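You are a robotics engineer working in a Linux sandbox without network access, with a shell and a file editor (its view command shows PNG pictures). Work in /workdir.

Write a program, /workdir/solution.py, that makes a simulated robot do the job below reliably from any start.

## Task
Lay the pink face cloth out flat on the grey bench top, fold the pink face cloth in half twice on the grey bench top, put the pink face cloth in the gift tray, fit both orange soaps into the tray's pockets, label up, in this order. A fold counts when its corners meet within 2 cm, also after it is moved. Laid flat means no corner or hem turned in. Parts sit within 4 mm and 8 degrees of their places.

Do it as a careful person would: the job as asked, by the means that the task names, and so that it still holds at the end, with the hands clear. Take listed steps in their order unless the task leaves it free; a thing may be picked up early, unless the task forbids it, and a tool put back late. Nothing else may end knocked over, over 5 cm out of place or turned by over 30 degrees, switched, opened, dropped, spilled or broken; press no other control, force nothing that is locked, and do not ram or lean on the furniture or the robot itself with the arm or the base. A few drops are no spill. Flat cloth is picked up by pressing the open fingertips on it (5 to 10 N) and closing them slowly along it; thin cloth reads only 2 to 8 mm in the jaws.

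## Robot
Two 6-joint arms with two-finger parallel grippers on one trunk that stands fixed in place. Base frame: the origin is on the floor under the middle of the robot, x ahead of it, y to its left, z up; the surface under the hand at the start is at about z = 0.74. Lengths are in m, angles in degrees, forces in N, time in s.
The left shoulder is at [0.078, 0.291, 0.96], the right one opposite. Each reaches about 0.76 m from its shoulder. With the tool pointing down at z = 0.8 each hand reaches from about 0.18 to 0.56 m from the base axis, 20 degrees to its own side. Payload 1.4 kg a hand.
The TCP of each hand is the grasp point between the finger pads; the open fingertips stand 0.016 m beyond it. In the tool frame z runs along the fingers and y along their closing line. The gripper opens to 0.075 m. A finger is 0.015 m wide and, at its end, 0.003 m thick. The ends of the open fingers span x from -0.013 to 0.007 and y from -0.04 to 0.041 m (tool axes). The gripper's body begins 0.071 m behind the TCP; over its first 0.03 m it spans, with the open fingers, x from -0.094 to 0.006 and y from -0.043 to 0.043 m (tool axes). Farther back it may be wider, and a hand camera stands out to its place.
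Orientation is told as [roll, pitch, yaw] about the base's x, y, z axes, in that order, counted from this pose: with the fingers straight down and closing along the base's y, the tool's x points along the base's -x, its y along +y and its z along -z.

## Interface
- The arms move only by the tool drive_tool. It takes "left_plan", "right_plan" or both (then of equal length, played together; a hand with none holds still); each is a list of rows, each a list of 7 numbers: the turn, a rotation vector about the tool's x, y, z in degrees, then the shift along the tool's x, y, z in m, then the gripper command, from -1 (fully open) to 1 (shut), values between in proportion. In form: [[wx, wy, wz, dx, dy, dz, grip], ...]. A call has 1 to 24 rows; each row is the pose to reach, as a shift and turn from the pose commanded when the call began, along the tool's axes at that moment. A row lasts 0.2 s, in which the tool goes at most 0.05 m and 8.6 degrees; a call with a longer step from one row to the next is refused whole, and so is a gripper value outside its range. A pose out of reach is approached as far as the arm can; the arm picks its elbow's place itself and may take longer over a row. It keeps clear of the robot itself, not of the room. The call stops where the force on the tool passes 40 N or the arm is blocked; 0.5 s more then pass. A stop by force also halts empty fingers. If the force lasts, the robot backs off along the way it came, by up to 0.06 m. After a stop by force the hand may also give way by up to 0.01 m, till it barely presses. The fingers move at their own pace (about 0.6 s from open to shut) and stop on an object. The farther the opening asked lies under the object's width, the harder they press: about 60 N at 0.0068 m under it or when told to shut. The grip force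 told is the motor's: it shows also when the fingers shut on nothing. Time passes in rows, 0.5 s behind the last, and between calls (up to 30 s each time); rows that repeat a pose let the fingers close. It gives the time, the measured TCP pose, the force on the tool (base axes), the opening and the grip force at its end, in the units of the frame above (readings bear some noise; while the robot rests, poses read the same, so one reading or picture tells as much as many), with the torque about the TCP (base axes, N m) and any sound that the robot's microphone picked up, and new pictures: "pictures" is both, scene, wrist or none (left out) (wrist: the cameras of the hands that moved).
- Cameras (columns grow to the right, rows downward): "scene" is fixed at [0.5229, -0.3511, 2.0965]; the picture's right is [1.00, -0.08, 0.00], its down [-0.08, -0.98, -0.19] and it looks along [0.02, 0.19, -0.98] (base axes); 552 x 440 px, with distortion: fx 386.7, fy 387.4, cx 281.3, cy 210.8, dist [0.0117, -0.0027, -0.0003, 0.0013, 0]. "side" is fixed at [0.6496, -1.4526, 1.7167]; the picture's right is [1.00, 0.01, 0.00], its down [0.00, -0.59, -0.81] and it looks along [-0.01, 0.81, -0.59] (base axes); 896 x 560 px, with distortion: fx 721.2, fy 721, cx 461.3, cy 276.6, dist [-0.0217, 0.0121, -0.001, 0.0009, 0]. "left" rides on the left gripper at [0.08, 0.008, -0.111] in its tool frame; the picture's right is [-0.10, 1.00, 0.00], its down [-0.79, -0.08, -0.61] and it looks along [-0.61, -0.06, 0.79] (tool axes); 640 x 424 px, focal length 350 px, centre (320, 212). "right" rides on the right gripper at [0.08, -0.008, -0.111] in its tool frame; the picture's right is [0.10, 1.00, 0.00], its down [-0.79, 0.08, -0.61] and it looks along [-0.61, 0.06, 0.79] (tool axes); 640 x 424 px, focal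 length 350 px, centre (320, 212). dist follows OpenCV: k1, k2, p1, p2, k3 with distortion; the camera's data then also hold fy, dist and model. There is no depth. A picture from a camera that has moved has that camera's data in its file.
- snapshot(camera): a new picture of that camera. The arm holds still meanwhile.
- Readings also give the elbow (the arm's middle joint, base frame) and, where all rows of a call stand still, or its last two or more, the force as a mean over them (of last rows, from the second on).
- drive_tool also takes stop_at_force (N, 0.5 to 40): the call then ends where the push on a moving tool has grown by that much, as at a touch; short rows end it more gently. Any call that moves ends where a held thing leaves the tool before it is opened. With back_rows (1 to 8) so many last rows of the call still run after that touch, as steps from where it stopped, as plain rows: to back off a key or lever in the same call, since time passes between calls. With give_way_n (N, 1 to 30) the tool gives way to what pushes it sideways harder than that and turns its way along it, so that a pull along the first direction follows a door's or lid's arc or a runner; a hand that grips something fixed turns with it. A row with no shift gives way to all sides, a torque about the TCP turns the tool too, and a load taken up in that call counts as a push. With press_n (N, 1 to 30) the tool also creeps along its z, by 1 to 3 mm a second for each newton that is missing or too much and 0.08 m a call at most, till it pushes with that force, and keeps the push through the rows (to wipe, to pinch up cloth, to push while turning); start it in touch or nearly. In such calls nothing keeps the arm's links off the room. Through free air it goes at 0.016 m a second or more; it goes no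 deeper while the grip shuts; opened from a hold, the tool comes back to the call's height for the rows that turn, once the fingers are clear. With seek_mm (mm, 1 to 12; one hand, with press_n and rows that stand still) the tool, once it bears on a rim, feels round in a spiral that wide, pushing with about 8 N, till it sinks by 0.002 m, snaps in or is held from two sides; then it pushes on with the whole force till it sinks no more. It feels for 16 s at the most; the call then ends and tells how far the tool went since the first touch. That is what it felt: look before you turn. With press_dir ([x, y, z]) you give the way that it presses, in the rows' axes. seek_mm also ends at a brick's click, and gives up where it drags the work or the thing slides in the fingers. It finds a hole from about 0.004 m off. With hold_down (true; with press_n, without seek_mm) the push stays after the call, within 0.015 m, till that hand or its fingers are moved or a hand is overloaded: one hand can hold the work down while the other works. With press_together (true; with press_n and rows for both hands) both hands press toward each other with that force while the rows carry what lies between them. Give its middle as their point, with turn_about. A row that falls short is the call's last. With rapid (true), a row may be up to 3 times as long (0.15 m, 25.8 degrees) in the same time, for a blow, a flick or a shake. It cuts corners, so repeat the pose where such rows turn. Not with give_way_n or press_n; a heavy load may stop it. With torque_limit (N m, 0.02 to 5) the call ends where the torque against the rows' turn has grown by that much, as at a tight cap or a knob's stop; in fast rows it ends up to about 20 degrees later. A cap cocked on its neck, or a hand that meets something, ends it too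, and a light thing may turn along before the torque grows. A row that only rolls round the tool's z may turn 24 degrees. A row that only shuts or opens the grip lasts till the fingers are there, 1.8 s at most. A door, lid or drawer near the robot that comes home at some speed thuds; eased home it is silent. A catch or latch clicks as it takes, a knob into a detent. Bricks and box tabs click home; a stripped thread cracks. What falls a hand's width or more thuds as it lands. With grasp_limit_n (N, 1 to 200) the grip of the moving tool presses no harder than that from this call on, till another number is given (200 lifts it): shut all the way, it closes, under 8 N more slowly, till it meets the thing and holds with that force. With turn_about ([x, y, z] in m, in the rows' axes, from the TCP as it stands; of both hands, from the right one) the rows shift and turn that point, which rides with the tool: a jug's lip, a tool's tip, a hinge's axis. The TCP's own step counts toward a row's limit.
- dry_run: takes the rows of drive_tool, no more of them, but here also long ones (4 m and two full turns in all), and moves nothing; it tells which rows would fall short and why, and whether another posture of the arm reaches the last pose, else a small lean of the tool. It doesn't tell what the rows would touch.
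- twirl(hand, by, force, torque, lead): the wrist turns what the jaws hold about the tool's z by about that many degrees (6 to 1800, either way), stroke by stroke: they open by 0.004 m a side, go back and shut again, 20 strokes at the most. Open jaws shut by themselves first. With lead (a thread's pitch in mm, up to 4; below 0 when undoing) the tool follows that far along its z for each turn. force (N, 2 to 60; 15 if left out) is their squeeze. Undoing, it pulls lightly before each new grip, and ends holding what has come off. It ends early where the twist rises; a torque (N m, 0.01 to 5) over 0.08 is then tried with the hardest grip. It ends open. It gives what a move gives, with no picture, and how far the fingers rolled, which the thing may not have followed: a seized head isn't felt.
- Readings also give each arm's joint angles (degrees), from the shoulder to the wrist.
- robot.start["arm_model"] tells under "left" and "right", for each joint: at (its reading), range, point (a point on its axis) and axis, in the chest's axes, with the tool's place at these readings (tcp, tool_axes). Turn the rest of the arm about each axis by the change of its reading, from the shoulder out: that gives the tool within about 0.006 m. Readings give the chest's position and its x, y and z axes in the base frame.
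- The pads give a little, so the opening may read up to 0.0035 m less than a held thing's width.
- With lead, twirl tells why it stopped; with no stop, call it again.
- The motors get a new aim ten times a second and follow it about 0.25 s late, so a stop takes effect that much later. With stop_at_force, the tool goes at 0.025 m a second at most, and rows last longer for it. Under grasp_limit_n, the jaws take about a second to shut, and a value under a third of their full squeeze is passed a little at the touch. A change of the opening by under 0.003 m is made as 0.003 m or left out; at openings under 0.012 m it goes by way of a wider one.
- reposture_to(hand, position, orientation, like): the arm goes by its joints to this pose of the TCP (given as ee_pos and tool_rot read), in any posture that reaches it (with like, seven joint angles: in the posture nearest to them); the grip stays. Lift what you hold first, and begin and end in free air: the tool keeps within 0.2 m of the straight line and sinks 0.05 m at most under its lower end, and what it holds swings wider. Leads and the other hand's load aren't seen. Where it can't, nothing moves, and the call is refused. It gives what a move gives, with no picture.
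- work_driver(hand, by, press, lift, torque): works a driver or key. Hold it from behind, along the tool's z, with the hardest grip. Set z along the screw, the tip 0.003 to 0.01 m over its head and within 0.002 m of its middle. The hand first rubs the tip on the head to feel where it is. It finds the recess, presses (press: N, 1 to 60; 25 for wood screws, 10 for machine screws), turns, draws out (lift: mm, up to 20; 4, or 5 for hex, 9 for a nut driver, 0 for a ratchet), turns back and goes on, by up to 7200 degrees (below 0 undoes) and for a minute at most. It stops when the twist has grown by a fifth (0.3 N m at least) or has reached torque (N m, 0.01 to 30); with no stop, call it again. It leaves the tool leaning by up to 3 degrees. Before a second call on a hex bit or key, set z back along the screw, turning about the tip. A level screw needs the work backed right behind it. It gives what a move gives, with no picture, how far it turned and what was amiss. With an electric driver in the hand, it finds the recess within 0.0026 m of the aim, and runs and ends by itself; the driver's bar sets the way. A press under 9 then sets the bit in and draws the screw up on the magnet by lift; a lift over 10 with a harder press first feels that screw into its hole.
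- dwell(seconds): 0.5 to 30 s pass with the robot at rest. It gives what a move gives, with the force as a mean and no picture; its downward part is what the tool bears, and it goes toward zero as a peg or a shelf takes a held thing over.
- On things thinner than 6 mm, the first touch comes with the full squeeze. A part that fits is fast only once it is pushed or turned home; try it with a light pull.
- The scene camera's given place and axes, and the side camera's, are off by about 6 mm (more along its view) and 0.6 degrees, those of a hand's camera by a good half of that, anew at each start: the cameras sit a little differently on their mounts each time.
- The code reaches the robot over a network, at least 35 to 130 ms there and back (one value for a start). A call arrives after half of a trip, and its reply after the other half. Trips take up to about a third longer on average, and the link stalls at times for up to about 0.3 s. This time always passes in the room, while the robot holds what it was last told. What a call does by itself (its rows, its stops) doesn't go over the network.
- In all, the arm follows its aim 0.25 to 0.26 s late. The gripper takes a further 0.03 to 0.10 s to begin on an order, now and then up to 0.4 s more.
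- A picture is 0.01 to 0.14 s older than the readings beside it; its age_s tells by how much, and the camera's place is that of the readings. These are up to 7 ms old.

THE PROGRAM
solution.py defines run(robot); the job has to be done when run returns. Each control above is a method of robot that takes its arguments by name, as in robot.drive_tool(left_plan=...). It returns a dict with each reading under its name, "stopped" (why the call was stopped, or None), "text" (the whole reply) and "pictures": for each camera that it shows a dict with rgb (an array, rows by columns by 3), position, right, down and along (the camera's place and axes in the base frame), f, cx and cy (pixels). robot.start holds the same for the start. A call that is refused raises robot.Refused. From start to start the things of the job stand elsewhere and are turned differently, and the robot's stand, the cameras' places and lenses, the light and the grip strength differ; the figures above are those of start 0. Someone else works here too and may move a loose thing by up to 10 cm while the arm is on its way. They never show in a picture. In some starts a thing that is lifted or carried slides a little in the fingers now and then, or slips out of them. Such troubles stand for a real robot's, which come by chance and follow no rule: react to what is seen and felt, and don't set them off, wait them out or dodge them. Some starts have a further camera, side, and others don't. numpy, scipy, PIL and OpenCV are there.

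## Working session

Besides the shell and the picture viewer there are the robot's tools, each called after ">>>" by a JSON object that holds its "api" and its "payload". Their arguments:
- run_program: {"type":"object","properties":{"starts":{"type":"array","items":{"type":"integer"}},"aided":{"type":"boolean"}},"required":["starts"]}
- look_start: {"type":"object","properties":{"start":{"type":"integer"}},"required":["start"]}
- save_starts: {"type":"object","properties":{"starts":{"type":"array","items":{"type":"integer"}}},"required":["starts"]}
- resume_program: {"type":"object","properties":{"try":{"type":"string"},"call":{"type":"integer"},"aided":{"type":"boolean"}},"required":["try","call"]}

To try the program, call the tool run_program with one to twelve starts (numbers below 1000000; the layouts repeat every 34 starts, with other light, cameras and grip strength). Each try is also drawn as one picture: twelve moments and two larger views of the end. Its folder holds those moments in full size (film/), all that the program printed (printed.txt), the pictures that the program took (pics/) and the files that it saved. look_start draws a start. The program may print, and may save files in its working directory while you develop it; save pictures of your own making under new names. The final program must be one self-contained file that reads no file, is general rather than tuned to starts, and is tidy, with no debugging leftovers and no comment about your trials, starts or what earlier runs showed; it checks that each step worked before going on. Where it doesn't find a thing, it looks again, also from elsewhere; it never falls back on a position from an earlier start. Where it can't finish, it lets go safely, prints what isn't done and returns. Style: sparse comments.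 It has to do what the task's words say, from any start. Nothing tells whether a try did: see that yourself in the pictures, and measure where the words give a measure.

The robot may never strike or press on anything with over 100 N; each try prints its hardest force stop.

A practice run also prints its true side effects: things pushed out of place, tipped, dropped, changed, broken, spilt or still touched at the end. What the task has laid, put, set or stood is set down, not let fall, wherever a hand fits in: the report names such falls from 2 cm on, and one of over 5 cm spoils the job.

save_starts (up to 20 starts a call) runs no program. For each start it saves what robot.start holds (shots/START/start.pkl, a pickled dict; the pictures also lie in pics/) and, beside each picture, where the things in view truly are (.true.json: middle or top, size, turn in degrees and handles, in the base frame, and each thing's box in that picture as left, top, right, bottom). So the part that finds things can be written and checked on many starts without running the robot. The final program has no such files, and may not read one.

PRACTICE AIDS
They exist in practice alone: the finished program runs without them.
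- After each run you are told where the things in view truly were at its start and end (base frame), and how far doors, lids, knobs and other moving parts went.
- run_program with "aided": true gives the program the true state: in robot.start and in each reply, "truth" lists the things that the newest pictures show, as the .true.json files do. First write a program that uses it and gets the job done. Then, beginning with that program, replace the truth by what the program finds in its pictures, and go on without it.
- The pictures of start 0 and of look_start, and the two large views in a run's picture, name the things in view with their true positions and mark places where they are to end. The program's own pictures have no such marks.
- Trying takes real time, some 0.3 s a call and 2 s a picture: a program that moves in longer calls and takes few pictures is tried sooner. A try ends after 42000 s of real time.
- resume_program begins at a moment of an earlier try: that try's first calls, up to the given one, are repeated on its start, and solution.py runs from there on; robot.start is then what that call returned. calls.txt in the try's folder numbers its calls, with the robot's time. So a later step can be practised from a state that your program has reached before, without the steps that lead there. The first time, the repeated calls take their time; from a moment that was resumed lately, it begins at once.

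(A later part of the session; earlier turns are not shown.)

```bash
cd /workdir; cat src/e_cloth.py
```

```text
# ---------------------------------------------------------------- the cloth

class Spot:
    """A pinch at `at`, steered by the outline's point `mark`.

    At an edge, one finger pins the cloth there while the other sweeps the edge `inward` against it.
    """

    def __init__(self, at, mark, R, inward=None):
        self.at, self.mark, self.R, self.inward = at, mark, R, inward

    def stop(self, width, height):
        """The fingertips' middle at an opening, with the lower one at a height."""
        back = 0 if self.inward is None else width / 2 * self.R[:2, 1] * np.sign(self.R[:2, 1] @ self.inward)
        return self.at - back, height + width / 2 * abs(self.R[2, 1]), width


def pair_of_grasps(places, options, room):
    """The cheapest orientations for both hands that keep them apart: (cost, orientations), or None."""
    left, right = (options[h][:50] for h in HANDS)
    for cost, *turns in sorted(((a[0] + b[0], a[1], b[1]) for a in left for b in right), key=lambda p: p[0]):
        if gap_between(*[(over(places[h], 0, R), R) for h, R in zip(HANDS, turns)]) > room:
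            return cost, dict(zip(HANDS, turns))
    return None


def swing_of(point, centre, to):
    """How far the cloth turns, like a trailer, when it is dragged by a point, and how much it may buckle."""
    angle = wrap(bearing(centre - point) - bearing(point - to))
    left = math.atan(math.tan(math.radians(angle / 2)) * math.exp(-norm(to - point) / 0.25))
    return 2 * math.degrees(left) - angle, max(abs(angle) - 65, 0)


class Cloth:
    def __init__(self, rig):
        self.rig = rig
        self.shift = {h: np.zeros(2) for h in HANDS}
        self.sighted = set()
        self.tried, self.doubled = [], []
        self.tray = None
        self.near = np.array([0.31, 0.15])
        self.ahead = np.array([1.0, 0.0])

    def place(self, x, y):
        """A point of the work area, counted from the middle of its near side."""
        return self.near + x * self.ahead + y * left_of(self.ahead)

    def look(self):
        """The cloth's outline, with the hands out of the way; also keeps the work area clear of the tray."""
        self.tray = self.rig.search(find_tray, 'the tray')
        outline = self.rig.search(find_cloth, 'the cloth')
        self.near[1] = np.clip(points_of(self.tray, CUBE * TRAY)[:, 1].max() + 0.2, 0.15, 0.26)
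        dev_outline(outline)  #DEV
        return outline

    def sight(self, hand, points, mark, radius=0.035, search=0.04, z=0.003):
        """Update where this hand finds what an outline shows; returns the change, or None."""
        change = match_outline(self.rig.hand_view(hand), points + self.shift[hand], mark + self.shift[hand],
                               radius, search if hand in self.sighted else 0.06, z)
        log('  sight', hand, None if change is None else (change * 1000).round(), (self.shift[hand] * 1000).round(), DBG.pop('match', ''))  #DEV
        if change is not None:
            self.shift[hand] = self.shift[hand] + change
            self.sighted.add(hand)
            for other in set(HANDS) - self.sighted:
                self.shift[other] = 0.7 * self.shift[hand]
        return change

    def paths(self, ways, turns):
        """Poses that take the fingertips through stops (xy, height, opening), the wrists leaning apart."""
        paths = {h: [] for h in ways}
        for stops in zip(*ways.values()):
            axis = np.r_[left_of(unit(stops[0][0] - stops[-1][0])), 0]
            for tilt in np.radians(np.arange(0, 25, 2)):
                poses = [leaning(h, xy + self.shift[h], z, turn_of(SIGN[h] * tilt * axis) @ turns[h])
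                         for h, (xy, z, *_) in zip(ways, stops)]
                if len(poses) < 2 or gap_between(*poses) > 0.028:
                    break
            for hand, pose, stop in zip(ways, poses, stops):
                paths[hand].append((*pose, stop[2] if len(stop) > 2 else None))
        return paths

    def hover(self, outline, spots, width, layers):
        """Bring the open fingers over the spots as the hands' own cameras see them."""
        rig, height = self.rig, 0.014 + 0.005 * layers

        def above(z):
            return self.paths({h: [s.stop(width, z)[:2]] for h, s in spots.items()},
                              {h: s.R for h, s in spots.items()})

        high = {h: path[0][:2] for h, path in above(height + 0.055).items()}
        if not rig.travel(high, max(width, 0.044), then=above(height + 0.022), hold=1, pictures='wrist'):
            return False
        for look in range(3):
            changes = [self.sight(h, outline.points, s.mark, z=0.003 * layers) for h, s in spots.items()]
            if any(c is None for c in changes):
                return False
            if look and max(map(norm, changes)) < 0.008:
                break
            if not rig.move(above(height), step=0.012, hold=1, check=True):
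                return False
            rig.settle(list(spots), 0.003, 2)
            rig.stay(list(spots), pictures='wrist')
        return True

    def gauge(self, hand, outline, spot, layers):
        """Note the point of the cloth on which the inner finger has come down; returns how far it is off."""
        p, R = self.rig.pose(hand)
        pad = tips(p, R) + self.rig.width(hand) / 2 * R[:, 1] * np.sign(R[:2, 1] @ spot.inward)
        level = pad[2] + min(0.007 * R[2, 0], -0.013 * R[2, 0]) - BENCH
        self.sight(hand, outline.points, spot.mark, 0.022, 0.02, level)
        off, spot.at = pad[:2] - self.shift[hand] - spot.at, pad[:2] - self.shift[hand]
        log(f'  gauge {hand[0]} in={off @ spot.inward * 1000:.1f} side={off @ left_of(spot.inward) * 1000:.1f} level={level * 1000:.1f}')  #DEV
        return off

    def pinch(self, outline, spots, width, layers=1, exact=False, push=6.0):
        """Pinch the cloth at the spots; False if it is not there or not caught."""
        rig = self.rig
        if not self.hover(outline, spots, width, layers):
            return False

        def close(hands, widths, lift=0.0, **options):
            ways = {h: [s.stop(w, lift + max(0.001, 0.0015 * layers - w / 2 * abs(s.R[2, 1]))) for w in widths]
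                    for h, s in spots.items()}
            paths = self.paths(ways, {h: s.R for h, s in spots.items()})
            return rig.move({h: paths[h] for h in hands}, **options)

        for tries in range(3):
            if not close(spots, [width], step=0.008):
                return False
            if not exact:
                break
            shifts, wanted = dict(self.shift), {h: s.at for h, s in spots.items()}
            close(spots, [width], push=push, hold=1, pictures='wrist')
            dev_show(rig, list(spots), 'touch')  #DEV
            offs = {h: self.gauge(h, outline, s, layers) for h, s in spots.items()}
            if tries == 2 or all(abs(offs[h] @ s.inward) < 0.006 and norm(offs[h]) < 0.01 for h, s in spots.items()):
                break
            log('NOTE again')  #DEV
            close(spots, [width], 0.004 + 0.006 * layers, step=0.012)
            for hand, spot in spots.items():
                spot.at, self.shift[hand] = wanted[hand], shifts[hand] - 0.8 * offs[hand]
            close(spots, [width], 0.004 + 0.006 * layers)
        if not close(spots, np.linspace(width, 0, math.ceil(width / 0.0048) + 1), push=push, hold=4):
            close(spots, [0], push=push, hold=2)
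        dev_show(rig, list(spots), 'pinch')  #DEV
        for _ in range(2):
            slack = [h for h in spots if rig.squeeze(h) < 20 and rig.width(h) > 0.001]
            if slack:
                close(slack, [0.012 + 0.004 * layers, 0], push=push, hold=3)
                dev_show(rig, slack, 'regrip')  #DEV
        return all(rig.width(h) > 0.001 for h in spots)

    def carry(self, ways, turns, step=0.02, **options):
        """Take the fingertips through their stops; False if the cloth is lost on the way."""
        done = self.rig.move(self.paths(ways, turns), step=step, check=True, **options)
        dev_show(self.rig, list(ways), 'carry')  #DEV
        return done and all(self.rig.width(h) > 0.0008 for h in ways)

    def let_go(self, hands, width=0.045):
        """Bring whatever is held down to the bench, open and lift off."""
        rig = self.rig
        paths = {}
        for hand in hands:
            p, R = rig.arms[hand].goal
            if tips(p, R)[2] > BENCH + 0.045 and 0.0008 < rig.width(hand) < 0.025:
                paths[hand] = [(*leaning(hand, tips(p, R)[:2], 0.04, R), None)]
        if paths:
            rig.move(paths)
        poses = {h: rig.arms[h].goal for h in hands}
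        rig.move({h: [(p + f * width / 2 * abs(R[2, 1]) * UP, R, f * width) for f in (0.3, 0.65, 1)]
                  for h, (p, R) in poses.items()}, hold=1)
        rig.rise(hands, 0.1)

    # Spreading

    def staleness(self, xy):
        return sum(norm(xy - old) < 0.03 for old in self.tried[-10:] + 4 * self.doubled)

    def hems(self, outline):
        """Pairs of corners that may be the ends of one hem: (doubt, corner, next corner), the likeliest first."""
        corners, found = outline.corners, []
        for i, a in enumerate(corners):
            for b in (corners[(i + k) % len(corners)] for k in (1, 2, 3)[:len(corners) - 1]):
                length = norm(b.xy - a.xy)
                doubt = (abs(length - CLOTH) + outline.bulge(a, b)
                         + 0.002 * (max(a.angle - 100, 0) + max(b.angle - 100, 0)))
                if doubt < 0.065 and length < CLOTH + 0.02:
                    found.append((1000 * doubt + 5 * (self.staleness(a.xy) + self.staleness(b.xy)), a, b))
        return sorted(found, key=lambda f: f[0])

    def lay_stop(self, hand, x, z):
        return self.place(0.025 + x, SIGN[hand] * (CLOTH / 2 - 0.018)), z

    def hem_holds(self, a, b):
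        """Ways for both hands to take a hem by its ends: (cost, spots, orientations at the end)."""
        inward = left_of(unit(b.xy - a.xy))
        for pair, by_edge in itertools.product(((a, b), (b, a)), (True, False)):
            ends, side = dict(zip(HANDS, pair)), unit(pair[0].xy - pair[1].xy)
            square = wrap(bearing(left_of(self.ahead)) - bearing(side))
            if abs(square) > 68:
                continue
            if by_edge:
                places = {h: c.xy - SIGN[h] * 0.018 * side + 0.012 * inward for h, c in ends.items()}
                options = {h: grasps(h, places[h] + self.shift[h], along(inward, 7), 20) for h in HANDS}
            else:
                places = {h: c.xy + 0.02 * c.inward for h, c in ends.items()}
                options = {h: grasps(h, places[h] + self.shift[h], across(c.inward), 40) for h, c in ends.items()}
            for hand in HANDS:
                xy, z = self.lay_stop(hand, 0, 0)
                finals = [tool(yaw_of(R) + square, 12) for _, R in options[hand]]
                options[hand] = [o for o, R in zip(options[hand], finals)
                                 if abs(wrap(yaw_of(R) - bearing(xy - base_of(hand)[:2]))) < 106]
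            found = pair_of_grasps(places, options, 0.025)
            if found:
                cost, turns = found
                spots = {h: Spot(places[h] + 0.016 * inward, c.xy, turns[h], inward) if by_edge
                         else Spot(places[h], c.xy, turns[h]) for h, c in ends.items()}
                cost = 0.2 * cost + 0.1 * abs(square) + (0 if by_edge else VAR['corner'] + 20 * (pair[0] is b))
                yield cost, spots, {h: tool(yaw_of(turns[h]) + square, 12) for h in HANDS}

    def hang_and_lay(self, outline, spots, turns):
        """Lift a hem till the cloth hangs free, then draw it down flat toward the robot."""
        log('LAY', 'corner' if spots['left'].inward is None else 'edge', 'rapid' * (VAR['k'] % 2), *[s.mark.round(2) for s in spots.values()])  #DEV

        def ways(stops):
            return {h: [self.lay_stop(h, x, z) for x, z in stops] for h in HANDS}

        marks = [s.mark for s in spots.values()]
        self.tried += marks
        if self.pinch(outline, spots, 0.044):
            doubled = [s.mark for h, s in spots.items() if self.rig.width(h) > 0.0051]
            if doubled and len(self.doubled) < 3:
                log('NOTE doubled')  #DEV
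                self.doubled += doubled
                return self.let_go(HANDS)
            self.doubled = []
            up = ways([(0.15, 0.2), (0.26, 0.31), (0.34, 0.295)])
            if (self.carry({h: [(s.at, 0.05)] for h, s in spots.items()}, {h: s.R for h, s in spots.items()})
                    and self.carry(up, turns, 0.03, hold=3)):
                dev_side(self.rig)  #DEV
                if VAR['k'] % 2:
                    self.carry(ways([(0.34, 0.275), (0.34, 0.275), (0.25, 0.24), (0.16, 0.165), (0.095, 0.09), (0.06, 0.055),
                                     (0.035, 0.032), (0.015, 0.017), (0, 0.008)]), turns, 0.12, rapid=True)
                else:
                    self.carry(ways([(0.34, 0.26), (0.22, 0.21), (0.13, 0.11), (0.045, 0.035), (0, 0.008)]), turns, 0.03)
        self.let_go(HANDS)

    def drags_to_bring(self, outline, a, b):
        """Drags by either end of a hem, costed by how well it then lies for both hands."""
        drags = []
        for corner, other, sign in ((a, b, 1), (b, a, -1)):
            for x in np.arange(0.0, 0.26, 0.03):
                for y in np.arange(-0.13, 0.2, 0.03):
                    to = self.place(x, y)
                    swing, buckle = swing_of(corner.xy, outline.centre, to)
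                    if buckle < 20 and norm(to - corner.xy) > 0.05:
                        end = to + rz(math.radians(swing))[:2, :2] @ (other.xy - corner.xy)
                        cost = (norm(to - self.place(0.04, 0.13 * sign)) ** 2
                                + norm(end - self.place(0.04, -0.13 * sign)) ** 2
                                + 20 * min((end - self.near) @ self.ahead + 0.03, 0) ** 2)
                        drags.append((cost + 0.01 * self.staleness(corner.xy) + 0.001 * buckle, corner, to))
        return drags

    def drags_to_open(self, outline):
        """Long outward drags, by the corners that look most like the cloth's own."""
        drags = []
        for corner in outline.corners:
            for x, y, cost in ((-0.03, 0.12, 0), (-0.03, 0.04, 3), (0, -0.12, 15), (0.24, 0.17, 45), (0.2, -0.1, 55)):
                to = self.place(x, y)
                way = to - corner.xy
                if norm(way) > 0.08:
                    cost += (2 * max(corner.angle - 100, 0) + 15 * self.staleness(corner.xy)
                             + 20 * unit(way) @ corner.inward + 250 * (corner.xy - outline.centre) @ self.ahead
                             + 200 * max(0.23 - norm(way), 0) + 1.5 * swing_of(corner.xy, outline.centre, to)[1])
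                    drags.append((cost, corner, to))
        return drags

    def within_reach(self, drags):
        """For each corner its cheapest drag that a hand can make: (hand, spot, where to)."""
        options, done = {}, set()
        for _, corner, to in sorted(drags, key=lambda d: d[0]):
            at = corner.xy + 0.02 * corner.inward
            if corner not in options:
                options[corner] = [(*o, h) for h in HANDS
                                   for o in grasps(h, at + self.shift[h], across(corner.inward), 60)[:1]]
            usable = [o for o in options[corner] if norm(to - base_of(o[2])[:2]) < 0.62]
            if usable and corner not in done:
                done.add(corner)
                _, R, hand = min(usable, key=lambda o: o[0])
                yield hand, Spot(at, corner.xy, R), to

    def drag(self, outline, hand, spot, to):
        self.tried.append(spot.mark)
        self.doubled = []
        log('PULL', hand, spot.mark, to)  #DEV
        if self.pinch(outline, {hand: spot}, 0.044, 3):
            way, azimuth = to - spot.mark, bearing(to - base_of(hand)[:2])
            yaw = wrap(yaw_of(spot.R) - azimuth) + swing_of(spot.mark, outline.centre, to)[0]
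            if self.carry({hand: [(spot.at + 0.15 * way, 0.04)]}, {hand: spot.R}, 0.03):
                self.carry({hand: [(spot.at + 0.9 * way, 0.025), (spot.at + way, 0.007)]},
                           {hand: tool(azimuth + np.clip(yaw, -95, 95))}, 0.03)
        self.let_go([hand])

    def moves(self, outline):
        """The moves that may spread the cloth further, the best first."""
        hems = self.hems(outline) if outline.area > 0.56 * CLOTH ** 2 else []
        holds = [(doubt + cost, *hold) for doubt, *hem in hems[:4] for cost, *hold in self.hem_holds(*hem)]
        log('  holds', [round(h[0]) for h in holds], [round(h[0]) for h in hems])  #DEV
        for cost, *hold in sorted(holds, key=lambda h: h[0])[:3]:
            if cost < hems[0][0] + 55:
                yield self.hang_and_lay, *hold
        for drags in [self.drags_to_bring(outline, *hem[1:]) for hem in hems[:1]] + [self.drags_to_open(outline)]:
            for drag in self.within_reach(drags):
                yield self.drag, *drag

    def spread(self):
        """Work on the cloth till it lies flat where both hands can fold it."""
        before, stuck = None, 0
        for _ in range(VAR['attempts']):
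            outline = self.look()
            if outline.is_flat() and self.near_corners(outline):
                return outline
            stuck = stuck + 1 if before and outline.is_like(before) else 0
            before = outline
            moves = list(itertools.islice(self.moves(outline), stuck // 2 + 1))
            if not moves:
                raise Failed('no corner of the cloth is within reach')
            move, *details = moves[stuck // 2 % len(moves)]
            move(outline, *details)
        raise Failed('the cloth does not lie flat')

    # Folding

    def frame_of(self, outline):
        """The outline's corners, near left, near right, far right, far left, and its axes."""
        quad = outline.quad()
        quad = np.roll(quad, -int(np.argmin((quad + np.roll(quad, -1, 0)) @ self.ahead)), 0)
        return quad, unit(quad[2] + quad[3] - quad[0] - quad[1]), unit(quad[0] + quad[3] - quad[1] - quad[2])

    def steady(self, hand, *poses, least=-12):
        """Orientations of one pitch for the fingertips at places (xy, yaw, roll), or None."""
        for pitch in sorted(range(least, 45, 2), key=abs):
            turns = [tool(yaw, pitch, roll) for _, yaw, roll in poses]
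            places = [xy + self.shift[hand] for xy, *_ in poses]
            if all(reaches(hand, over(xy + k * unit(xy - base_of(hand)[:2]), z, R), R)
                   for xy, R in zip(places, turns) for k, z in ((-0.006, -0.02), (0.012, 0), (0.012, 0.04))):
                return turns
        return None

    def near_corners(self, outline):
        """The pinches for the first fold and the orientations at its end, if the flat cloth lies well for it."""
        quad, u, v = self.frame_of(outline)
        if norm((quad[0] + quad[1]) / 2 - self.near) > 0.07 or u @ self.ahead < 0.95:
            return None
        spots, turns = {}, {}
        for hand, corner in zip(HANDS, quad):
            s = SIGN[hand]
            at, yaw = corner - s * VAR['s1'] * v + VAR['d1'] * u, bearing(-s * v)
            found = self.steady(hand, (at - 0.01 * u, yaw, s * VAR['lean1']),
                                (at + (0.23 - VAR['slide']) * u, yaw, -s * VAR['out1']), least=4)
            if not found:
                return None
            spots[hand], turns[hand] = Spot(at, corner, found[0], u), found[1]
        return spots, turns

    def lay_on(self, points, marks, ends, turns, way, layers):
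        """Bring held edges down at `ends`, going by where the corners under them are seen."""
        rig, height = self.rig, 0.002 + 0.009 * layers
        stops = {h: [(xy - 0.018 * way, height + 0.02)] for h, xy in ends.items()}
        search = 0.05
        for look in range(VAR['looks']):
            for hand in ends:
                self.sight(hand, points, marks[hand], 0.022, search, 0.003 * layers)
            if look > 1:
                misses = {h: xy + self.shift[h] - tips(*rig.pose(h))[:2] for h, xy in ends.items()}
                log('  miss', {h[0]: (round(m @ way * 1000, 1), round(m @ left_of(way) * 1000, 1)) for h, m in misses.items()})  #DEV
                if max(map(norm, misses.values())) < 0.002 + 0.0005 * look or look == VAR['looks'] - 1:
                    break
                stops = {h: [(xy + 2 * misses[h], height + 0.018), (xy + 0.5 * misses[h], height + 0.006), (xy, height)] for h, xy in ends.items()}
            elif look:
                stops = {h: [(xy - 0.002 * way, height + 0.009), (xy, height)] for h, xy in ends.items()}
            if not self.carry(stops, turns, 0.012, hold=1):
                return False
            if look:
                rig.settle(list(ends), 0.002, 2)
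            rig.stay(list(ends), pictures='wrist')
            search = 0.02
        dev_show(rig, list(ends), 'placed')  #DEV
        return True

    def first_fold(self, outline):
        """Lift the near hem till the rest has slid closer, then lay it on the far hem."""
        log('FOLD1')  #DEV
        quad, u, v = self.frame_of(outline)
        spots, turns = self.near_corners(outline)
        if self.pinch(outline, spots, VAR['d1'] + 0.012, exact=True, push=VAR['push1']):
            slide, shifts = VAR['slide'], dict(self.shift)
            marks = {h: c - slide * u for h, c in zip(HANDS, quad[:1:-1])}
            grips = {h: s.at - s.mark for h, s in spots.items()}
            ends = {h: marks[h] + g + (VAR['past'] - 2 * g @ u) * u + VAR['o'] * v for h, g in grips.items()}
            if (self.carry({h: [(s.at + 0.003 * u, 0.03), (s.at + VAR['topx'] * u, VAR['top'])] for h, s in spots.items()},
                           {h: s.R for h, s in spots.items()}, pictures='wrist')
                    and self.carry({h: [(xy - 0.06 * u, 0.085), (xy - 0.04 * u, 0.055)] for h, xy in ends.items()},
                                   turns, hold=1, pictures='wrist')):
                self.lay_on(outline.points - slide * u, marks, ends, turns, u, 1)
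            self.let_go(HANDS, 0.06)
            self.shift = shifts
        else:
            self.let_go(HANDS)

    def second_fold(self, outline):
        """Lay the strip's left end on its right one."""
        log('FOLD2')  #DEV
        rig, hand = self.rig, 'left'
        quad, u, v = self.frame_of(outline)
        bite, inset = VAR['d2'], VAR['s2']
        left, right = unit(quad[0] - quad[3]), unit(quad[1] - quad[2])
        edge, end = quad[3] + inset * left, quad[2] + inset * right
        turns = self.steady(hand, (edge, bearing(u), -VAR['lean2']), (end + bite * v, bearing(u), VAR['out2']))
        if not turns:
            raise Failed('the folded cloth is out of reach')
        spot = Spot(edge - bite * v, quad[3] + 0.5 * inset * left, turns[0], -v)
        if self.pinch(outline, {hand: spot}, bite + 0.012, 2, True, push=VAR['push2']):
            grip = spot.at - edge
            end = end + grip - (VAR['past2'] + 2 * grip @ v) * v + VAR['u2'] * u

            def way(stops):
                return {hand: [(spot.at + f * (end - spot.at), z) for f, z in stops]}

            if (self.carry(way([(0.03, 0.022), (0.34, 0.08), (0.5, 0.087)]), {hand: turns[0]}, pictures='wrist')
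                    and self.carry(way([(0.64, 0.08), (0.84, 0.055)]), {hand: turns[1]}, hold=1, pictures='wrist')):
                self.lay_on(outline.points, {hand: quad[2] + 0.3 * inset * right}, {hand: end}, {hand: turns[1]}, -v, 2)
                dev_gaps('placed', u, v)  #DEV
        self.let_go([hand], SPAN)

    def stow(self, outline):
        """Take the packet by its open side and draw it down into the tray."""
        log('STOW')  #DEV
        rig, hand = self.rig, 'right'
        quad, u, v = self.frame_of(outline)
        bite, lean = VAR['d3'], VAR['lean3']
        at = quad[2] + VAR['s3'] * unit(quad[1] - quad[2]) + bite * v
        azimuth = bearing(self.tray[0] - base_of(hand)) + 35

        def landing(tray, at):
            trail, overhang = heading(azimuth + wrap(bearing(tray[1][:, 0]) - azimuth, 90)), quad.mean(0) - at
            return points_of(tray, BED)[:2] - (overhang @ v + 0.003) * trail + (overhang @ u) * left_of(trail), trail

        end, trail = landing(self.tray, at)
        poses = (at - 0.02 * v, bearing(u), lean), (end, bearing(trail) - 90, lean)
        turns = self.steady(hand, *poses) or self.steady(hand, poses[0])
        if not turns:
            raise Failed('the folded cloth is out of reach')
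        spot = Spot(at, quad[2] - 0.03 * u, turns[0], v)

        def down(tray, stops):
            end, trail = landing(tray, spot.at)
            return ({hand: [(end + x * trail, *rest) for x, *rest in stops]},
                    {hand: rz(math.radians(bearing(trail) - bearing(v))) @ spot.R})

        rig.travel({hand: self.paths(*down(self.tray, [(0.02, 0.1)]))[hand][0][:2]}, 0.06, hold=1, pictures='wrist')
        shift = np.r_[self.shift[hand], 0]
        seen = sight_tray(rig.hand_view(hand), (self.tray[0] + shift, self.tray[1]))
        log('  tray', None if seen is None else (seen[0] - self.tray[0] - shift) * 1000); DBG.clear()  #DEV
        if self.pinch(outline, {hand: spot}, bite + 0.013, 4, True, push=VAR['push3']):
            tray = self.tray if seen is None else (seen[0] - np.r_[self.shift[hand], 0], seen[1])
            rig.stay([hand], pictures='wrist')  #DEV
            dev_gaps('held', u, v)  #DEV
            if (self.carry({hand: [(spot.at + 0.01 * v, 0.05), (spot.at + 0.04 * v, 0.11), (spot.at + 0.02 * v, 0.155)]},
                           {hand: spot.R}, pictures='wrist')
                    and self.carry(*down(tray, [(0.08, 0.155)]), 0.025, hold=1, pictures='wrist')):
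                dev_side(rig)  #DEV
                if self.carry(*down(tray, VAR['down']), 0.014, hold=1, pictures='wrist'):
                    dev_gaps('down', -left_of(trail), trail)  #DEV
                    self.carry(*down(tray, [(0, 0.022, 0.028), (-0.012, 0.026, 0.05), (-0.03, 0.03), (-0.04, 0.06), (-0.04, 0.09)]),
                               0.012, pictures='wrist')
        self.let_go([hand], 0.05)
```

```bash
cd /workdir; cat src/b_vision.py src/d_things.py
```

```text
# ---------------------------------------------------------------- pictures

# Corners of a finger in the tool frame, y counted outward from its pad.
FINGER = np.array([[0.008, 0, 0.016], [0.008, 0.003, 0.016], [-0.013, 0, 0.016], [-0.013, 0.003, 0.016],
                   [0.007, 0.025, -0.05], [0.007, -0.001, -0.05], [-0.05, -0.001, -0.05],
                   [-0.04, 0.028, -0.05], [0.007, 0.025, -0.075]])
HOUSING = np.array([[x, y, z] for x in (0.006, -0.09) for y in (-0.046, 0.046) for z in (-0.056, -0.1)])


class View:
    """A picture with its camera, and its colours as measured against the grey bench."""

    def __init__(self, picture):
        self.rgb = np.asarray(picture['rgb'], np.float32)
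        self.at = np.array(picture['position'], float)
        u, _, vt = np.linalg.svd([picture['right'], picture['down'], picture['along']])
        self.axes = u @ vt
        self.K = np.array([[picture['f'], 0, picture['cx']],
                           [0, picture.get('fy') or picture['f'], picture['cy']], [0, 0, 1.0]])
        self.dist = np.array(np.zeros(5) if picture.get('dist') is None else picture['dist'], float)
        self.seen = np.ones(self.rgb.shape[:2], np.uint8)
        self.grey = None

    def pixels(self, points):
        c = (np.asarray(points, float) - self.at) @ self.axes.T
        depth = np.maximum(c[..., 2], 1e-3)
        x, y = c[..., 0] / depth, c[..., 1] / depth
        k1, k2, p1, p2, k3 = self.dist
        r2 = np.minimum(x * x + y * y, 2.0)
        g = 1 + r2 * (k1 + r2 * (k2 + r2 * k3))
        x, y = x * g + 2 * p1 * x * y + p2 * (r2 + 2 * x * x), y * g + p1 * (r2 + 2 * y * y) + 2 * p2 * x * y
        return np.stack([self.K[0, 0] * x + self.K[0, 2], self.K[1, 1] * y + self.K[1, 2]], -1)

    def hide(self, points):
        hull = cv2.convexHull(self.pixels(points).astype(np.int32))
        cv2.fillConvexPoly(self.seen, hull, 0)
        cv2.polylines(self.seen, [hull], True, 0, 4)

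    def hide_gripper(self, p, R, width):
        for part in [HOUSING] + [(FINGER + [0, width / 2, 0]) * [1, s, 1] for s in (1, -1)]:
            self.hide(p + part @ R.T)

    def hide_pink(self):
        r, g, b = cv2.split(cv2.blur(self.rgb, (5, 5)) / self.grey)
        pink = (r > 1.1 * g) & (g - b < 0.03 * g + 0.4 * (r - g))
        pink = cv2.morphologyEx(pink.astype(np.uint8), cv2.MORPH_OPEN, np.ones((7, 7), np.uint8))
        self.seen[cv2.dilate(pink, np.ones((9, 9), np.uint8)) > 0] = 0

    def mount_error(self, p, R, width):
        """How far the camera sits from its given place, in tool axes, going by the fingertips."""
        ends = p + np.array([[0.007, s * (width / 2 + 0.0016), TIP] for s in (1, -1)]) @ R.T
        grey = cv2.GaussianBlur(self.rgb.mean(2), (0, 0), 0.8)
        found = []
        for u, v in self.pixels(ends).astype(int):
            window = grey[v - 30:v + 40, u - 32:u + 33]
            dark, bright = np.percentile(window, (4, 60))
            labels = cv2.connectedComponents((window < (dark + bright) / 2).astype(np.uint8))[1]
            rows, columns = np.nonzero(labels == np.bincount(labels[-1], minlength=2)[1:].argmax() + 1)
            if bright < 1.6 * dark or not len(rows) or rows.min() < 3:
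                return None
            end = columns[rows < rows.min() + 3]
            if np.ptp(end) > 14:
                return None
            found.append([u - 32 + end.mean(), v - 30 + rows.min() - 0.5])
        fit = least_squares(lambda d: (self.pixels(ends - R @ d) - found).ravel(), np.zeros(3), x_scale=0.001)
        return fit.x if abs(fit.fun).max() < 4 and norm(fit.x) < 0.015 else None

    def balance(self, region=None):
        """Take the commonest nearly colourless tone as the bench's grey."""
        rgb = cv2.blur(self.rgb, (5, 5))
        use = (self.seen > 0) if region is None else region
        px = rgb[use & (rgb.max(2) < 250) & (rgb.min(2) > 45)][::3]
        ab = np.log(px[:, [0, 2]] / px[:, 1:2])
        plain = (ab[:, 0] < 0.12) & (abs(ab[:, 1] + 0.03) < 0.18) & (ab[:, 0] > -0.22)
        self.grey = np.median(px[plain], 0) if plain.sum() > 200 else np.full(3, 160.0)


class Patch:
    """A view redrawn from straight above on a level plane; columns run along x, rows along y."""

    def __init__(self, view, low, high, res, z=BENCH + 0.003):
        self.low, self.res = np.array(low, float), res
        xs, ys = np.meshgrid(np.arange(low[0], high[0], res), np.arange(low[1], high[1], res))
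        uv = view.pixels(np.stack([xs, ys, np.full_like(xs, z)], -1)).astype(np.float32)
        rgb = cv2.remap(view.rgb, uv, None, cv2.INTER_LINEAR, borderMode=cv2.BORDER_REPLICATE)
        self.seen = cv2.remap(view.seen, uv, None, cv2.INTER_NEAREST) > 0
        self.xy = np.stack([xs, ys], -1)
        rgb = cv2.GaussianBlur(rgb, (0, 0), 0.8)
        self.glare = rgb[..., 0] > 249
        rgb = rgb * (view.grey[1] / view.grey)
        self.light = rgb[..., 1] / view.grey[1]
        self.red = (rgb[..., 0] - rgb[..., 1]) / (rgb[..., 1] + 12)
        self.yellow = (rgb[..., 1] - rgb[..., 2]) / (rgb[..., 1] + 12)
        self.rgb = rgb  #DEV

    def place(self, px):
        return self.low + np.asarray(px, float) * self.res

    def pink(self):
        level = np.where(self.yellow < 0.03 + 0.4 * self.red, self.red, 0).astype(np.float32)
        size = int(0.03 / self.res) | 1
        smooth = cv2.blur(level, (size // 5 | 1, size // 5 | 1))
        peak = cv2.dilate(smooth, np.ones((size, size), np.uint8))
        # The cloth is the first thing to be overexposed, and then loses its colour.
        mask = (level > np.clip(0.5 * peak, 0.06, 0.17)) | (self.glare & (self.yellow < 0.09))
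        mask &= self.seen & (self.light > 0.2)
        return cv2.morphologyEx(mask.astype(np.uint8), cv2.MORPH_OPEN, np.ones((3, 3), np.uint8))

    def wood(self):
        return ramp(self.yellow, 0.08, 0.18) * ramp(self.red, -0.08, -0.02) * self.seen

    def mean_over(self, level, yaw, *boxes):
        """At each place, the mean level in boxes (x, y, half length, half width) turned by yaw."""
        half = int(max(math.hypot(abs(x) + a, abs(y) + b) for x, y, a, b in boxes) / self.res) + 2
        xy = np.stack(np.meshgrid(*[np.arange(-half, half + 1) * self.res] * 2), -1)
        u, v = xy @ heading(yaw), xy @ heading(yaw + 90)
        kernel = sum(np.clip(0.5 + np.minimum(a - abs(u - x), b - abs(v - y)) / self.res, 0, 1)
                     for x, y, a, b in boxes)
        return cv2.filter2D(level.astype(np.float32), -1, kernel / kernel.sum(), borderType=cv2.BORDER_CONSTANT)


def ramp(level, start, end):
    return np.clip((level - start) / (end - start), 0, 1)


def fit_line(points):
    middle = points.mean(0)
    return middle, np.linalg.svd(points - middle, full_matrices=False)[2][0]


def crossing(a, b):
    return a[0] + a[1] * np.linalg.solve(np.c_[a[1], -b[1]], b[0] - a[0])[0]


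class Corner:
    def __init__(self, index, xy, inward, angle):
        self.index, self.xy, self.inward, self.angle = index, xy, inward, angle


class Outline:
    """The cloth's silhouette: points 2 mm apart, anticlockwise, and its corners."""

    STEP = 0.002

    def __init__(self, points):
        if cv2.contourArea(points.astype(np.float32), True) < 0:
            points = points[::-1]
        points = sum(np.roll(points, k, 0) for k in range(-2, 3)) / 5
        ring = np.vstack([points, points[:1]])
        run = np.r_[0, np.cumsum(np.linalg.norm(np.diff(ring, axis=0), axis=1))]
        at = np.arange(0, run[-1], self.STEP)
        self.points = np.c_[np.interp(at, run, ring[:, 0]), np.interp(at, run, ring[:, 1])]
        m = cv2.moments((self.points * 1000).astype(np.float32))
        self.area = m['m00'] / 1e6
        self.centre = np.array([m['m10'], m['m01']]) / m['m00'] / 1000
        self.corners = self.find_corners()

    def stretch(self, a, b):
        return self.points[np.arange(a, b + 1) % len(self.points)]

    def find_corners(self):
        pts = self.points
        ahead = np.roll(pts, -14, 0) - np.roll(pts, -3, 0)
        behind = np.roll(pts, 3, 0) - np.roll(pts, 14, 0)
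        bend = wrap(np.degrees(np.arctan2(ahead[:, 1], ahead[:, 0]) - np.arctan2(behind[:, 1], behind[:, 0])))
        bend = sum(np.roll(bend, k) for k in range(-3, 4)) / 7
        peak = np.max([np.roll(bend, k) for k in range(-12, 13)], 0)
        corners = []
        for i in np.flatnonzero((bend >= peak) & (bend > 38)):
            inward = unit(unit(ahead[i]) - unit(behind[i]))
            near = self.stretch(i - 6, i + 6)
            k = int(np.argmin(near @ inward))
            corners.append(Corner(i + k - 6, near[k], inward, 180 - bend[i]))
        return corners

    def between(self, a, b):
        return self.stretch(a.index, a.index + (b.index - a.index) % len(self.points))

    def bulge(self, a, b):
        """How far the outline strays from the straight line from corner a on to corner b."""
        return float(abs((self.between(a, b) - a.xy) @ left_of(unit(b.xy - a.xy))).max())

    def quad(self):
        """The four crossings of the sides of the enclosing rectangle, each side fitted by itself."""
        box = cv2.boxPoints(cv2.minAreaRect((self.points * 1000).astype(np.float32))) / 1000
        if cv2.contourArea(box.astype(np.float32), True) < 0:
            box = box[::-1]
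        ends = [int(np.argmin(np.linalg.norm(self.points - c, axis=1))) for c in box]
        lines = []
        for a, b in zip(ends, ends[1:] + ends[:1]):
            side = self.stretch(a, a + (b - a) % len(self.points))
            lines.append(fit_line(side[len(side) // 10:len(side) - len(side) // 10]))
        return np.array([crossing(lines[i - 1], lines[i]) for i in range(4)])

    def is_like(self, other):
        return np.linalg.norm(self.points[::5, None] - other.points, axis=2).min(1).mean() < 0.005

    def is_flat(self):
        if self.area < 0.955 * CLOTH ** 2:
            return False
        quad = self.quad()
        sides = np.linalg.norm(quad - np.roll(quad, 1, 0), axis=1)
        cut = max(np.linalg.norm(self.points - c, axis=1).min() for c in quad)
        return sides.min() > 0.955 * CLOTH and cut < 0.011


def find_cloth(view):
    patch = Patch(view, (0.05, -0.85), (1.0, 0.95), 0.0015)
    mask = cv2.morphologyEx(patch.pink(), cv2.MORPH_CLOSE, np.ones((3, 3), np.uint8))
    contours = cv2.findContours(mask, cv2.RETR_EXTERNAL, cv2.CHAIN_APPROX_NONE)[0]
    best, most = None, 0.03
    for contour in contours:
        if 0.006 < cv2.contourArea(contour) * patch.res ** 2 < 1.4 * CLOTH ** 2:
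            inside = cv2.drawContours(np.zeros_like(mask), [contour], 0, 1, -1) > 0
            pinkness = np.percentile(patch.red[inside] - patch.yellow[inside], 80)
            if pinkness > most:
                best, most = contour, pinkness
    return None if best is None else Outline(patch.place(best[:, 0]))


def match_outline(view, points, xy, radius, search, z):
    """Where a hand camera sees the stretch of the outline round xy: the shift, or None."""
    res, half = 0.001, 1.5 * radius + search
    patch = Patch(view, xy - half, xy + half, res, BENCH + z)
    sample = np.where(patch.seen, 2.0 * patch.pink() - 1, 0)
    pad = int(search / res)
    drawn = np.zeros(np.add(sample.shape, 2 * pad), np.uint8)
    cv2.fillPoly(drawn, [np.round(((points - patch.low) / res + pad) * 8).astype(np.int32)], 1, shift=3)
    drawn = 2 * drawn.astype(np.float32) - 1
    shifts = (pad - np.stack(np.meshgrid(np.arange(2 * pad + 1), np.arange(2 * pad + 1)), -1)) * res
    shift = np.zeros(2)
    for spread in (max(radius, 0.8 * search), radius, radius):
        weight = np.exp(-((patch.xy - xy - shift) ** 2).sum(-1) / (2 * spread ** 2)) * patch.seen
        if (weight * (sample > 0)).sum() < 0.03 * weight.sum():
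            return None
        score = cv2.matchTemplate(drawn, (sample * weight / weight.sum()).astype(np.float32), cv2.TM_CCORR)
        best = np.unravel_index(np.argmax(score - 0.015 * (shifts ** 2).sum(-1) / search ** 2), score.shape)
        shift = shifts[best]
    DBG['match'] = round(float(score[best]), 2)  #DEV
    return shift if score[best] > 0.7 and abs(shift).max() < search else None



# ---------------------------------------------------------------- the tray and the soaps

# The tray's frame lies at the middle of its rim, x toward the pockets; a soap's at its centre, x lengthwise.
TRAY = np.array([0.134, 0.103, 0.032])
WALL, DIVIDER = 0.006, 0.069
BED = np.array([-0.031, 0, -0.027])
POCKETS = np.array([[0.1, 0.0462, -0.003], [0.1, -0.0462, -0.003]])
LIP, POCKET_DEPTH = np.array([0.022, 0.0277, 0]), 0.008
SOAP, ROUND, BAND = np.array([0.026, 0.02, 0.01]), 0.0018, 0.0143
CUBE = np.array([[x, y, z] for x in (1, -1) for y in (1, -1) for z in (1, -1)])
BRIGHT, WARM, WOODEN = np.array([[0.4, 0.4, 0.4], [1, 0, -1], [1, 1, -1]])


def level_pose(xy, z, yaw):
    return np.array([xy[0], xy[1], z]), rz(math.radians(yaw))


def points_of(pose, points):
    return pose[0] + np.asarray(points, float) @ pose[1].T


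def within(frame, pose):
    """A pose as told in another's frame."""
    return frame[1].T @ (pose[0] - frame[0]), frame[1].T @ pose[1]


def carried(frame, pose):
    return frame[0] + frame[1] @ pose[0], frame[1] @ pose[1]


def tray_edges():
    """Edges as (start, end, the way across them, the colour that is lost on crossing)."""
    x, y = TRAY[:2] - WALL / 2
    bars = [((-x, y, 0), (x, y, 0)), ((x, y, 0), (x, -y, 0)), ((x, -y, 0), (-x, -y, 0)),
            ((-x, -y, 0), (-x, y, 0)), ((DIVIDER, y, 0), (DIVIDER, -y, 0))]
    edges = []
    for a, b in np.array(bars):
        run = unit(b - a) * WALL
        for out in (np.cross(run, UP), np.cross(UP, run)):
            edges.append((a + run + out / 2, b - run + out / 2, out, WOODEN))
    for pocket, side in itertools.product(POCKETS, ((1, 0, 0), (-1, 0, 0), (0, 1, 0), (0, -1, 0))):
        middle, run = pocket + side * LIP, 0.9 * np.cross(side, UP) * LIP
        edges.append((middle - run, middle + run, -np.array(side), BRIGHT))
    return edges


def soap_edges(eye):
    """The edges of a soap that are seen from `eye`, a point in its frame."""
    x, y, z = np.eye(3)
    core, edges = SOAP - ROUND, []
    faces = [s * axis for axis in (z, y, x) for s in (1, -1)]
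    shown = [face @ eye > abs(face) @ SOAP + 0.05 * norm(eye) for face in faces]
    for i, face in enumerate(faces):
        for j, other in enumerate(faces):
            if not shown[i] or face @ other or shown[j] and i > 0:
                continue
            run, axis = np.cross(face, other), (face + other) * core
            out = unit(face + other) if shown[j] else unit(np.cross(run, eye - axis))
            middle, end = axis + ROUND * out * np.sign(out @ (face + other)), abs(run) @ core
            spans = [(-end, -BAND - 0.001), (BAND + 0.001, end)] if run @ x else [(-end, end)]
            if shown[j]:
                spans = [(0.002 - BAND, BAND - 0.002)] if run @ x else spans
            edges += [(middle + a * run, middle + b * run, other, BRIGHT if shown[j] else WARM) for a, b in spans]
        if shown[i] and not face @ x:
            run = np.cross(face, x) * core
            edges += [(face * SOAP + s * BAND * x - run, face * SOAP + s * BAND * x + run, -s * x, WARM)
                      for s in (1, -1)]
    return edges


def fit_edges(view, edges, pose, doubt, step, blurs):
    """Pull a pose, known to `doubt` (shifts, turns), onto the picture's edges: (share of them found, pose)."""
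    rows = [(a + f * (b - a), unit(b - a), unit(out), colour) for a, b, out, colour in edges
            for f in np.linspace(0, 1, int(norm(b - a) / step) + 2)]
    points, tangents, outs, colours = map(np.array, zip(*rows))
    image = cv2.GaussianBlur(view.rgb / view.grey.astype(np.float32), (0, 0), 0.7)
    prior = np.diag(1 / np.r_[doubt[:3], np.radians(doubt[3:])] ** 2)
    x = np.zeros(6)

    def moved(x):
        return pose[0] + x[:3], turn_of(x[3:]) @ pose[1]

    def project(x, offset=0):
        return view.pixels(points_of(moved(x), points + offset))

    def drops(at, normal, offsets):
        uv = (at[:, None] + offsets[:, None] * normal[:, None]).astype(np.float32)
        gap = (1.2 * normal[:, None]).astype(np.float32)
        before, after = (cv2.remap(image, uv + s * gap, None, cv2.INTER_LINEAR) for s in (-1, 1))
        seen = np.minimum(*(cv2.remap(view.seen, uv + 2 * s * gap, None, cv2.INTER_NEAREST) for s in (-1, 1)))
        return np.maximum(((before - after) * colours[:, None]).sum(-1), 0) * seen, seen

    for blur in blurs:
        at = project(x)
        normal = (project(x, 1e-3 * tangents) - at)[:, ::-1] * [1, -1]
        normal *= np.sign((normal * (project(x, 1e-3 * outs) - at)).sum(1, keepdims=True))
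        normal /= np.linalg.norm(normal, axis=1, keepdims=True) + 1e-9
        offsets = np.arange(-2 * blur - 1, 2 * blur + 1.1, 0.5)
        pull = drops(at, normal, offsets)[0] ** 3 * np.exp(-0.5 * (offsets / blur) ** 2)
        shift = pull @ offsets / (pull.sum(1) + 1e-9)
        weight = np.minimum(np.cbrt(pull.max(1)) / 0.15, 1) ** 2 / (blur ** 2 + 2 * shift ** 2) / 4
        J = np.stack([((project(x + d) - at) * normal).sum(1) / 1e-4 for d in 1e-4 * np.eye(6)], 1)
        x += np.linalg.solve(J.T * weight @ J + prior, J.T @ (weight * shift) * 1.3 - prior @ x)
    drop, seen = drops(project(x), normal, np.zeros(1))
    return float(np.minimum(drop / 0.12, 1).sum() / max(seen.sum(), 0.25 * len(seen))), moved(x)


def fit_tray(view, pose, doubt, blurs=(8, 6, 5, 4, 3, 3, 2, 2, 1.5, 1.5, 1.5)):
    return fit_edges(view, tray_edges(), pose, doubt, 0.003, blurs)


def fit_soap(view, pose, doubt, blurs=(8, 6, 5, 4, 3, 3, 2, 2)):
    for stage in (blurs, (2, 1.5, 1.5, 1.5)):
        edges = soap_edges(pose[1].T @ (view.at - pose[0]))
        if not edges:
            return 0.0, pose
        score, pose = fit_edges(view, edges, pose, doubt, 0.0012, stage)
    return score, pose


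def best_of(fits):
    return max(fits, key=lambda fit: fit[0])


def rough_tray(view, low, high, yaws):
    """The place and yaw, but for a half turn, at which the tray's outline best fits the wood in view."""
    patch = Patch(view, low, high, 0.004, BENCH + 0.02)
    wood, (a, b) = (2 * patch.wood() - 1) * patch.seen * (1 - patch.pink()), TRAY[:2]
    margin = [(s * (a + 0.02), 0, 0.015, b) for s in (1, -1)] + [(0, s * (b + 0.02), a, 0.015) for s in (1, -1)]
    scores = np.array([patch.mean_over(wood, yaw, (0, 0, a, b)) - 0.5 * patch.mean_over(wood, yaw, *margin)
                       for yaw in yaws])
    k, row, column = np.unravel_index(scores.argmax(), scores.shape)
    DBG['rough'] = round(float(scores.max()), 2)  #DEV
    return (patch.xy[row, column], yaws[k]) if scores.max() > 0.2 else None


def find_tray(view):
    """The tray's pose in a fixed camera's picture, or None."""
    rough = rough_tray(view, (0.05, -0.85), (1.0, 0.75), np.arange(0, 180, 5))
    if rough is None:
        return None
    score, pose = best_of(fit_tray(view, level_pose(rough[0], BENCH + TRAY[2], rough[1] + flip),
                                   (0.02, 0.02, 0.005, 0.3, 0.3, 5), (4, 3, 3, 2, 2, 1.5, 1.5))
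                          for flip in (0, 180))
    DBG['tray'] = DBG['rough'], score  #DEV
    return pose if score > 0.35 else None


def sight_tray(view, guess):
    """The tray's full pose in a hand camera's picture, or None."""
    doubt = (0.02, 0.02, 0.012, 4, 4, 5)
    fits = [fit_tray(view, guess, doubt)]
    if fits[0][0] < 0.85:
        rough = rough_tray(view, guess[0][:2] - 0.3, guess[0][:2] + 0.3,
                           bearing(guess[1][:, 0]) + np.arange(-30, 31, 5))
        for dx, dy in [(0, 0), (1, 0), (-1, 0), (0, 1), (0, -1), (1, 1), (1, -1), (-1, 1), (-1, -1)] if rough else []:
            start = level_pose(rough[0] + 0.011 * np.array([dx, dy]), BENCH + TRAY[2], rough[1])
            fits.append(fit_tray(view, start, doubt, (14, 12, 10, 8, 8, 6, 6, 5, 4, 3, 3, 2, 2, 1.5, 1.5)))
    score, pose = best_of(fits)
    DBG['tray'] = [round(f[0], 2) for f in fits]  #DEV
    return pose if score > 0.62 else None


def sight_soap(view, guess, spread=0.008):
    """The full pose of a soap that lies about at `guess`, or None."""
    doubt = (0.01, 0.01, 0.008, 4, 4, 10)
    offsets = [(0, 0, 0), (1, 0, 0), (-1, 0, 0), (0, 1, 0), (0, -1, 0), (0, 0, 1), (0, 0, -1)]
    fits = [fit_soap(view, (guess[0] + spread * np.array(offset), guess[1]), doubt) for offset in offsets]
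    score, pose = best_of(fits)
    DBG['soap'] = [round(f[0], 2) for f in fits]  #DEV
    return pose if score > 0.6 else None


def find_soaps(view, low=(0.1, -0.7), high=(0.78, 0.6), z=BENCH + 0.014):
    """Rough poses of the soaps that lie label up, the clearest first."""
    patch = Patch(view, low, high, 0.002, z + SOAP[2])
    orange = ramp(patch.red + patch.yellow, 0, 0.9) * patch.seen
    green = ramp(patch.red, 0, -0.4) * (patch.yellow > -0.02) * patch.seen
    middle, half, yaws, scores = (SOAP[0] + BAND) / 2, (SOAP[0] - BAND) / 2, np.arange(0, 180, 10), []
    for yaw in yaws:
        ends = np.minimum(*(patch.mean_over(orange, yaw, (s * middle, 0, half, SOAP[1])) for s in (1, -1)))
        band = patch.mean_over(orange, yaw, (0, 0, BAND - 0.003, SOAP[1]))
        stripe = np.maximum(*(patch.mean_over(green, yaw, (0, s * 0.015, 0.012, 0.005)) for s in (1, -1)))
        scores.append(np.maximum(ends - band, 0) * (0.25 + ramp(stripe, 0.02, 0.3)))
    scores = np.array(scores)
    best, found = scores.max(0), []
    while best.max() > max(0.08, 0.25 * scores.max()) and len(found) < 2:
        spot = np.unravel_index(best.argmax(), best.shape)
        DBG.setdefault('soaps', []).append(round(float(best.max()), 2))  #DEV
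        found.append(level_pose(patch.xy[spot], z, yaws[scores[:, spot[0], spot[1]].argmax()]))
        best[np.linalg.norm(patch.xy - patch.xy[spot], axis=2) < 0.055] = 0
    DBG.setdefault('soaps', []).append(round(float(best.max()), 2))  #DEV
    return found


DBG = {}  #DEV
```

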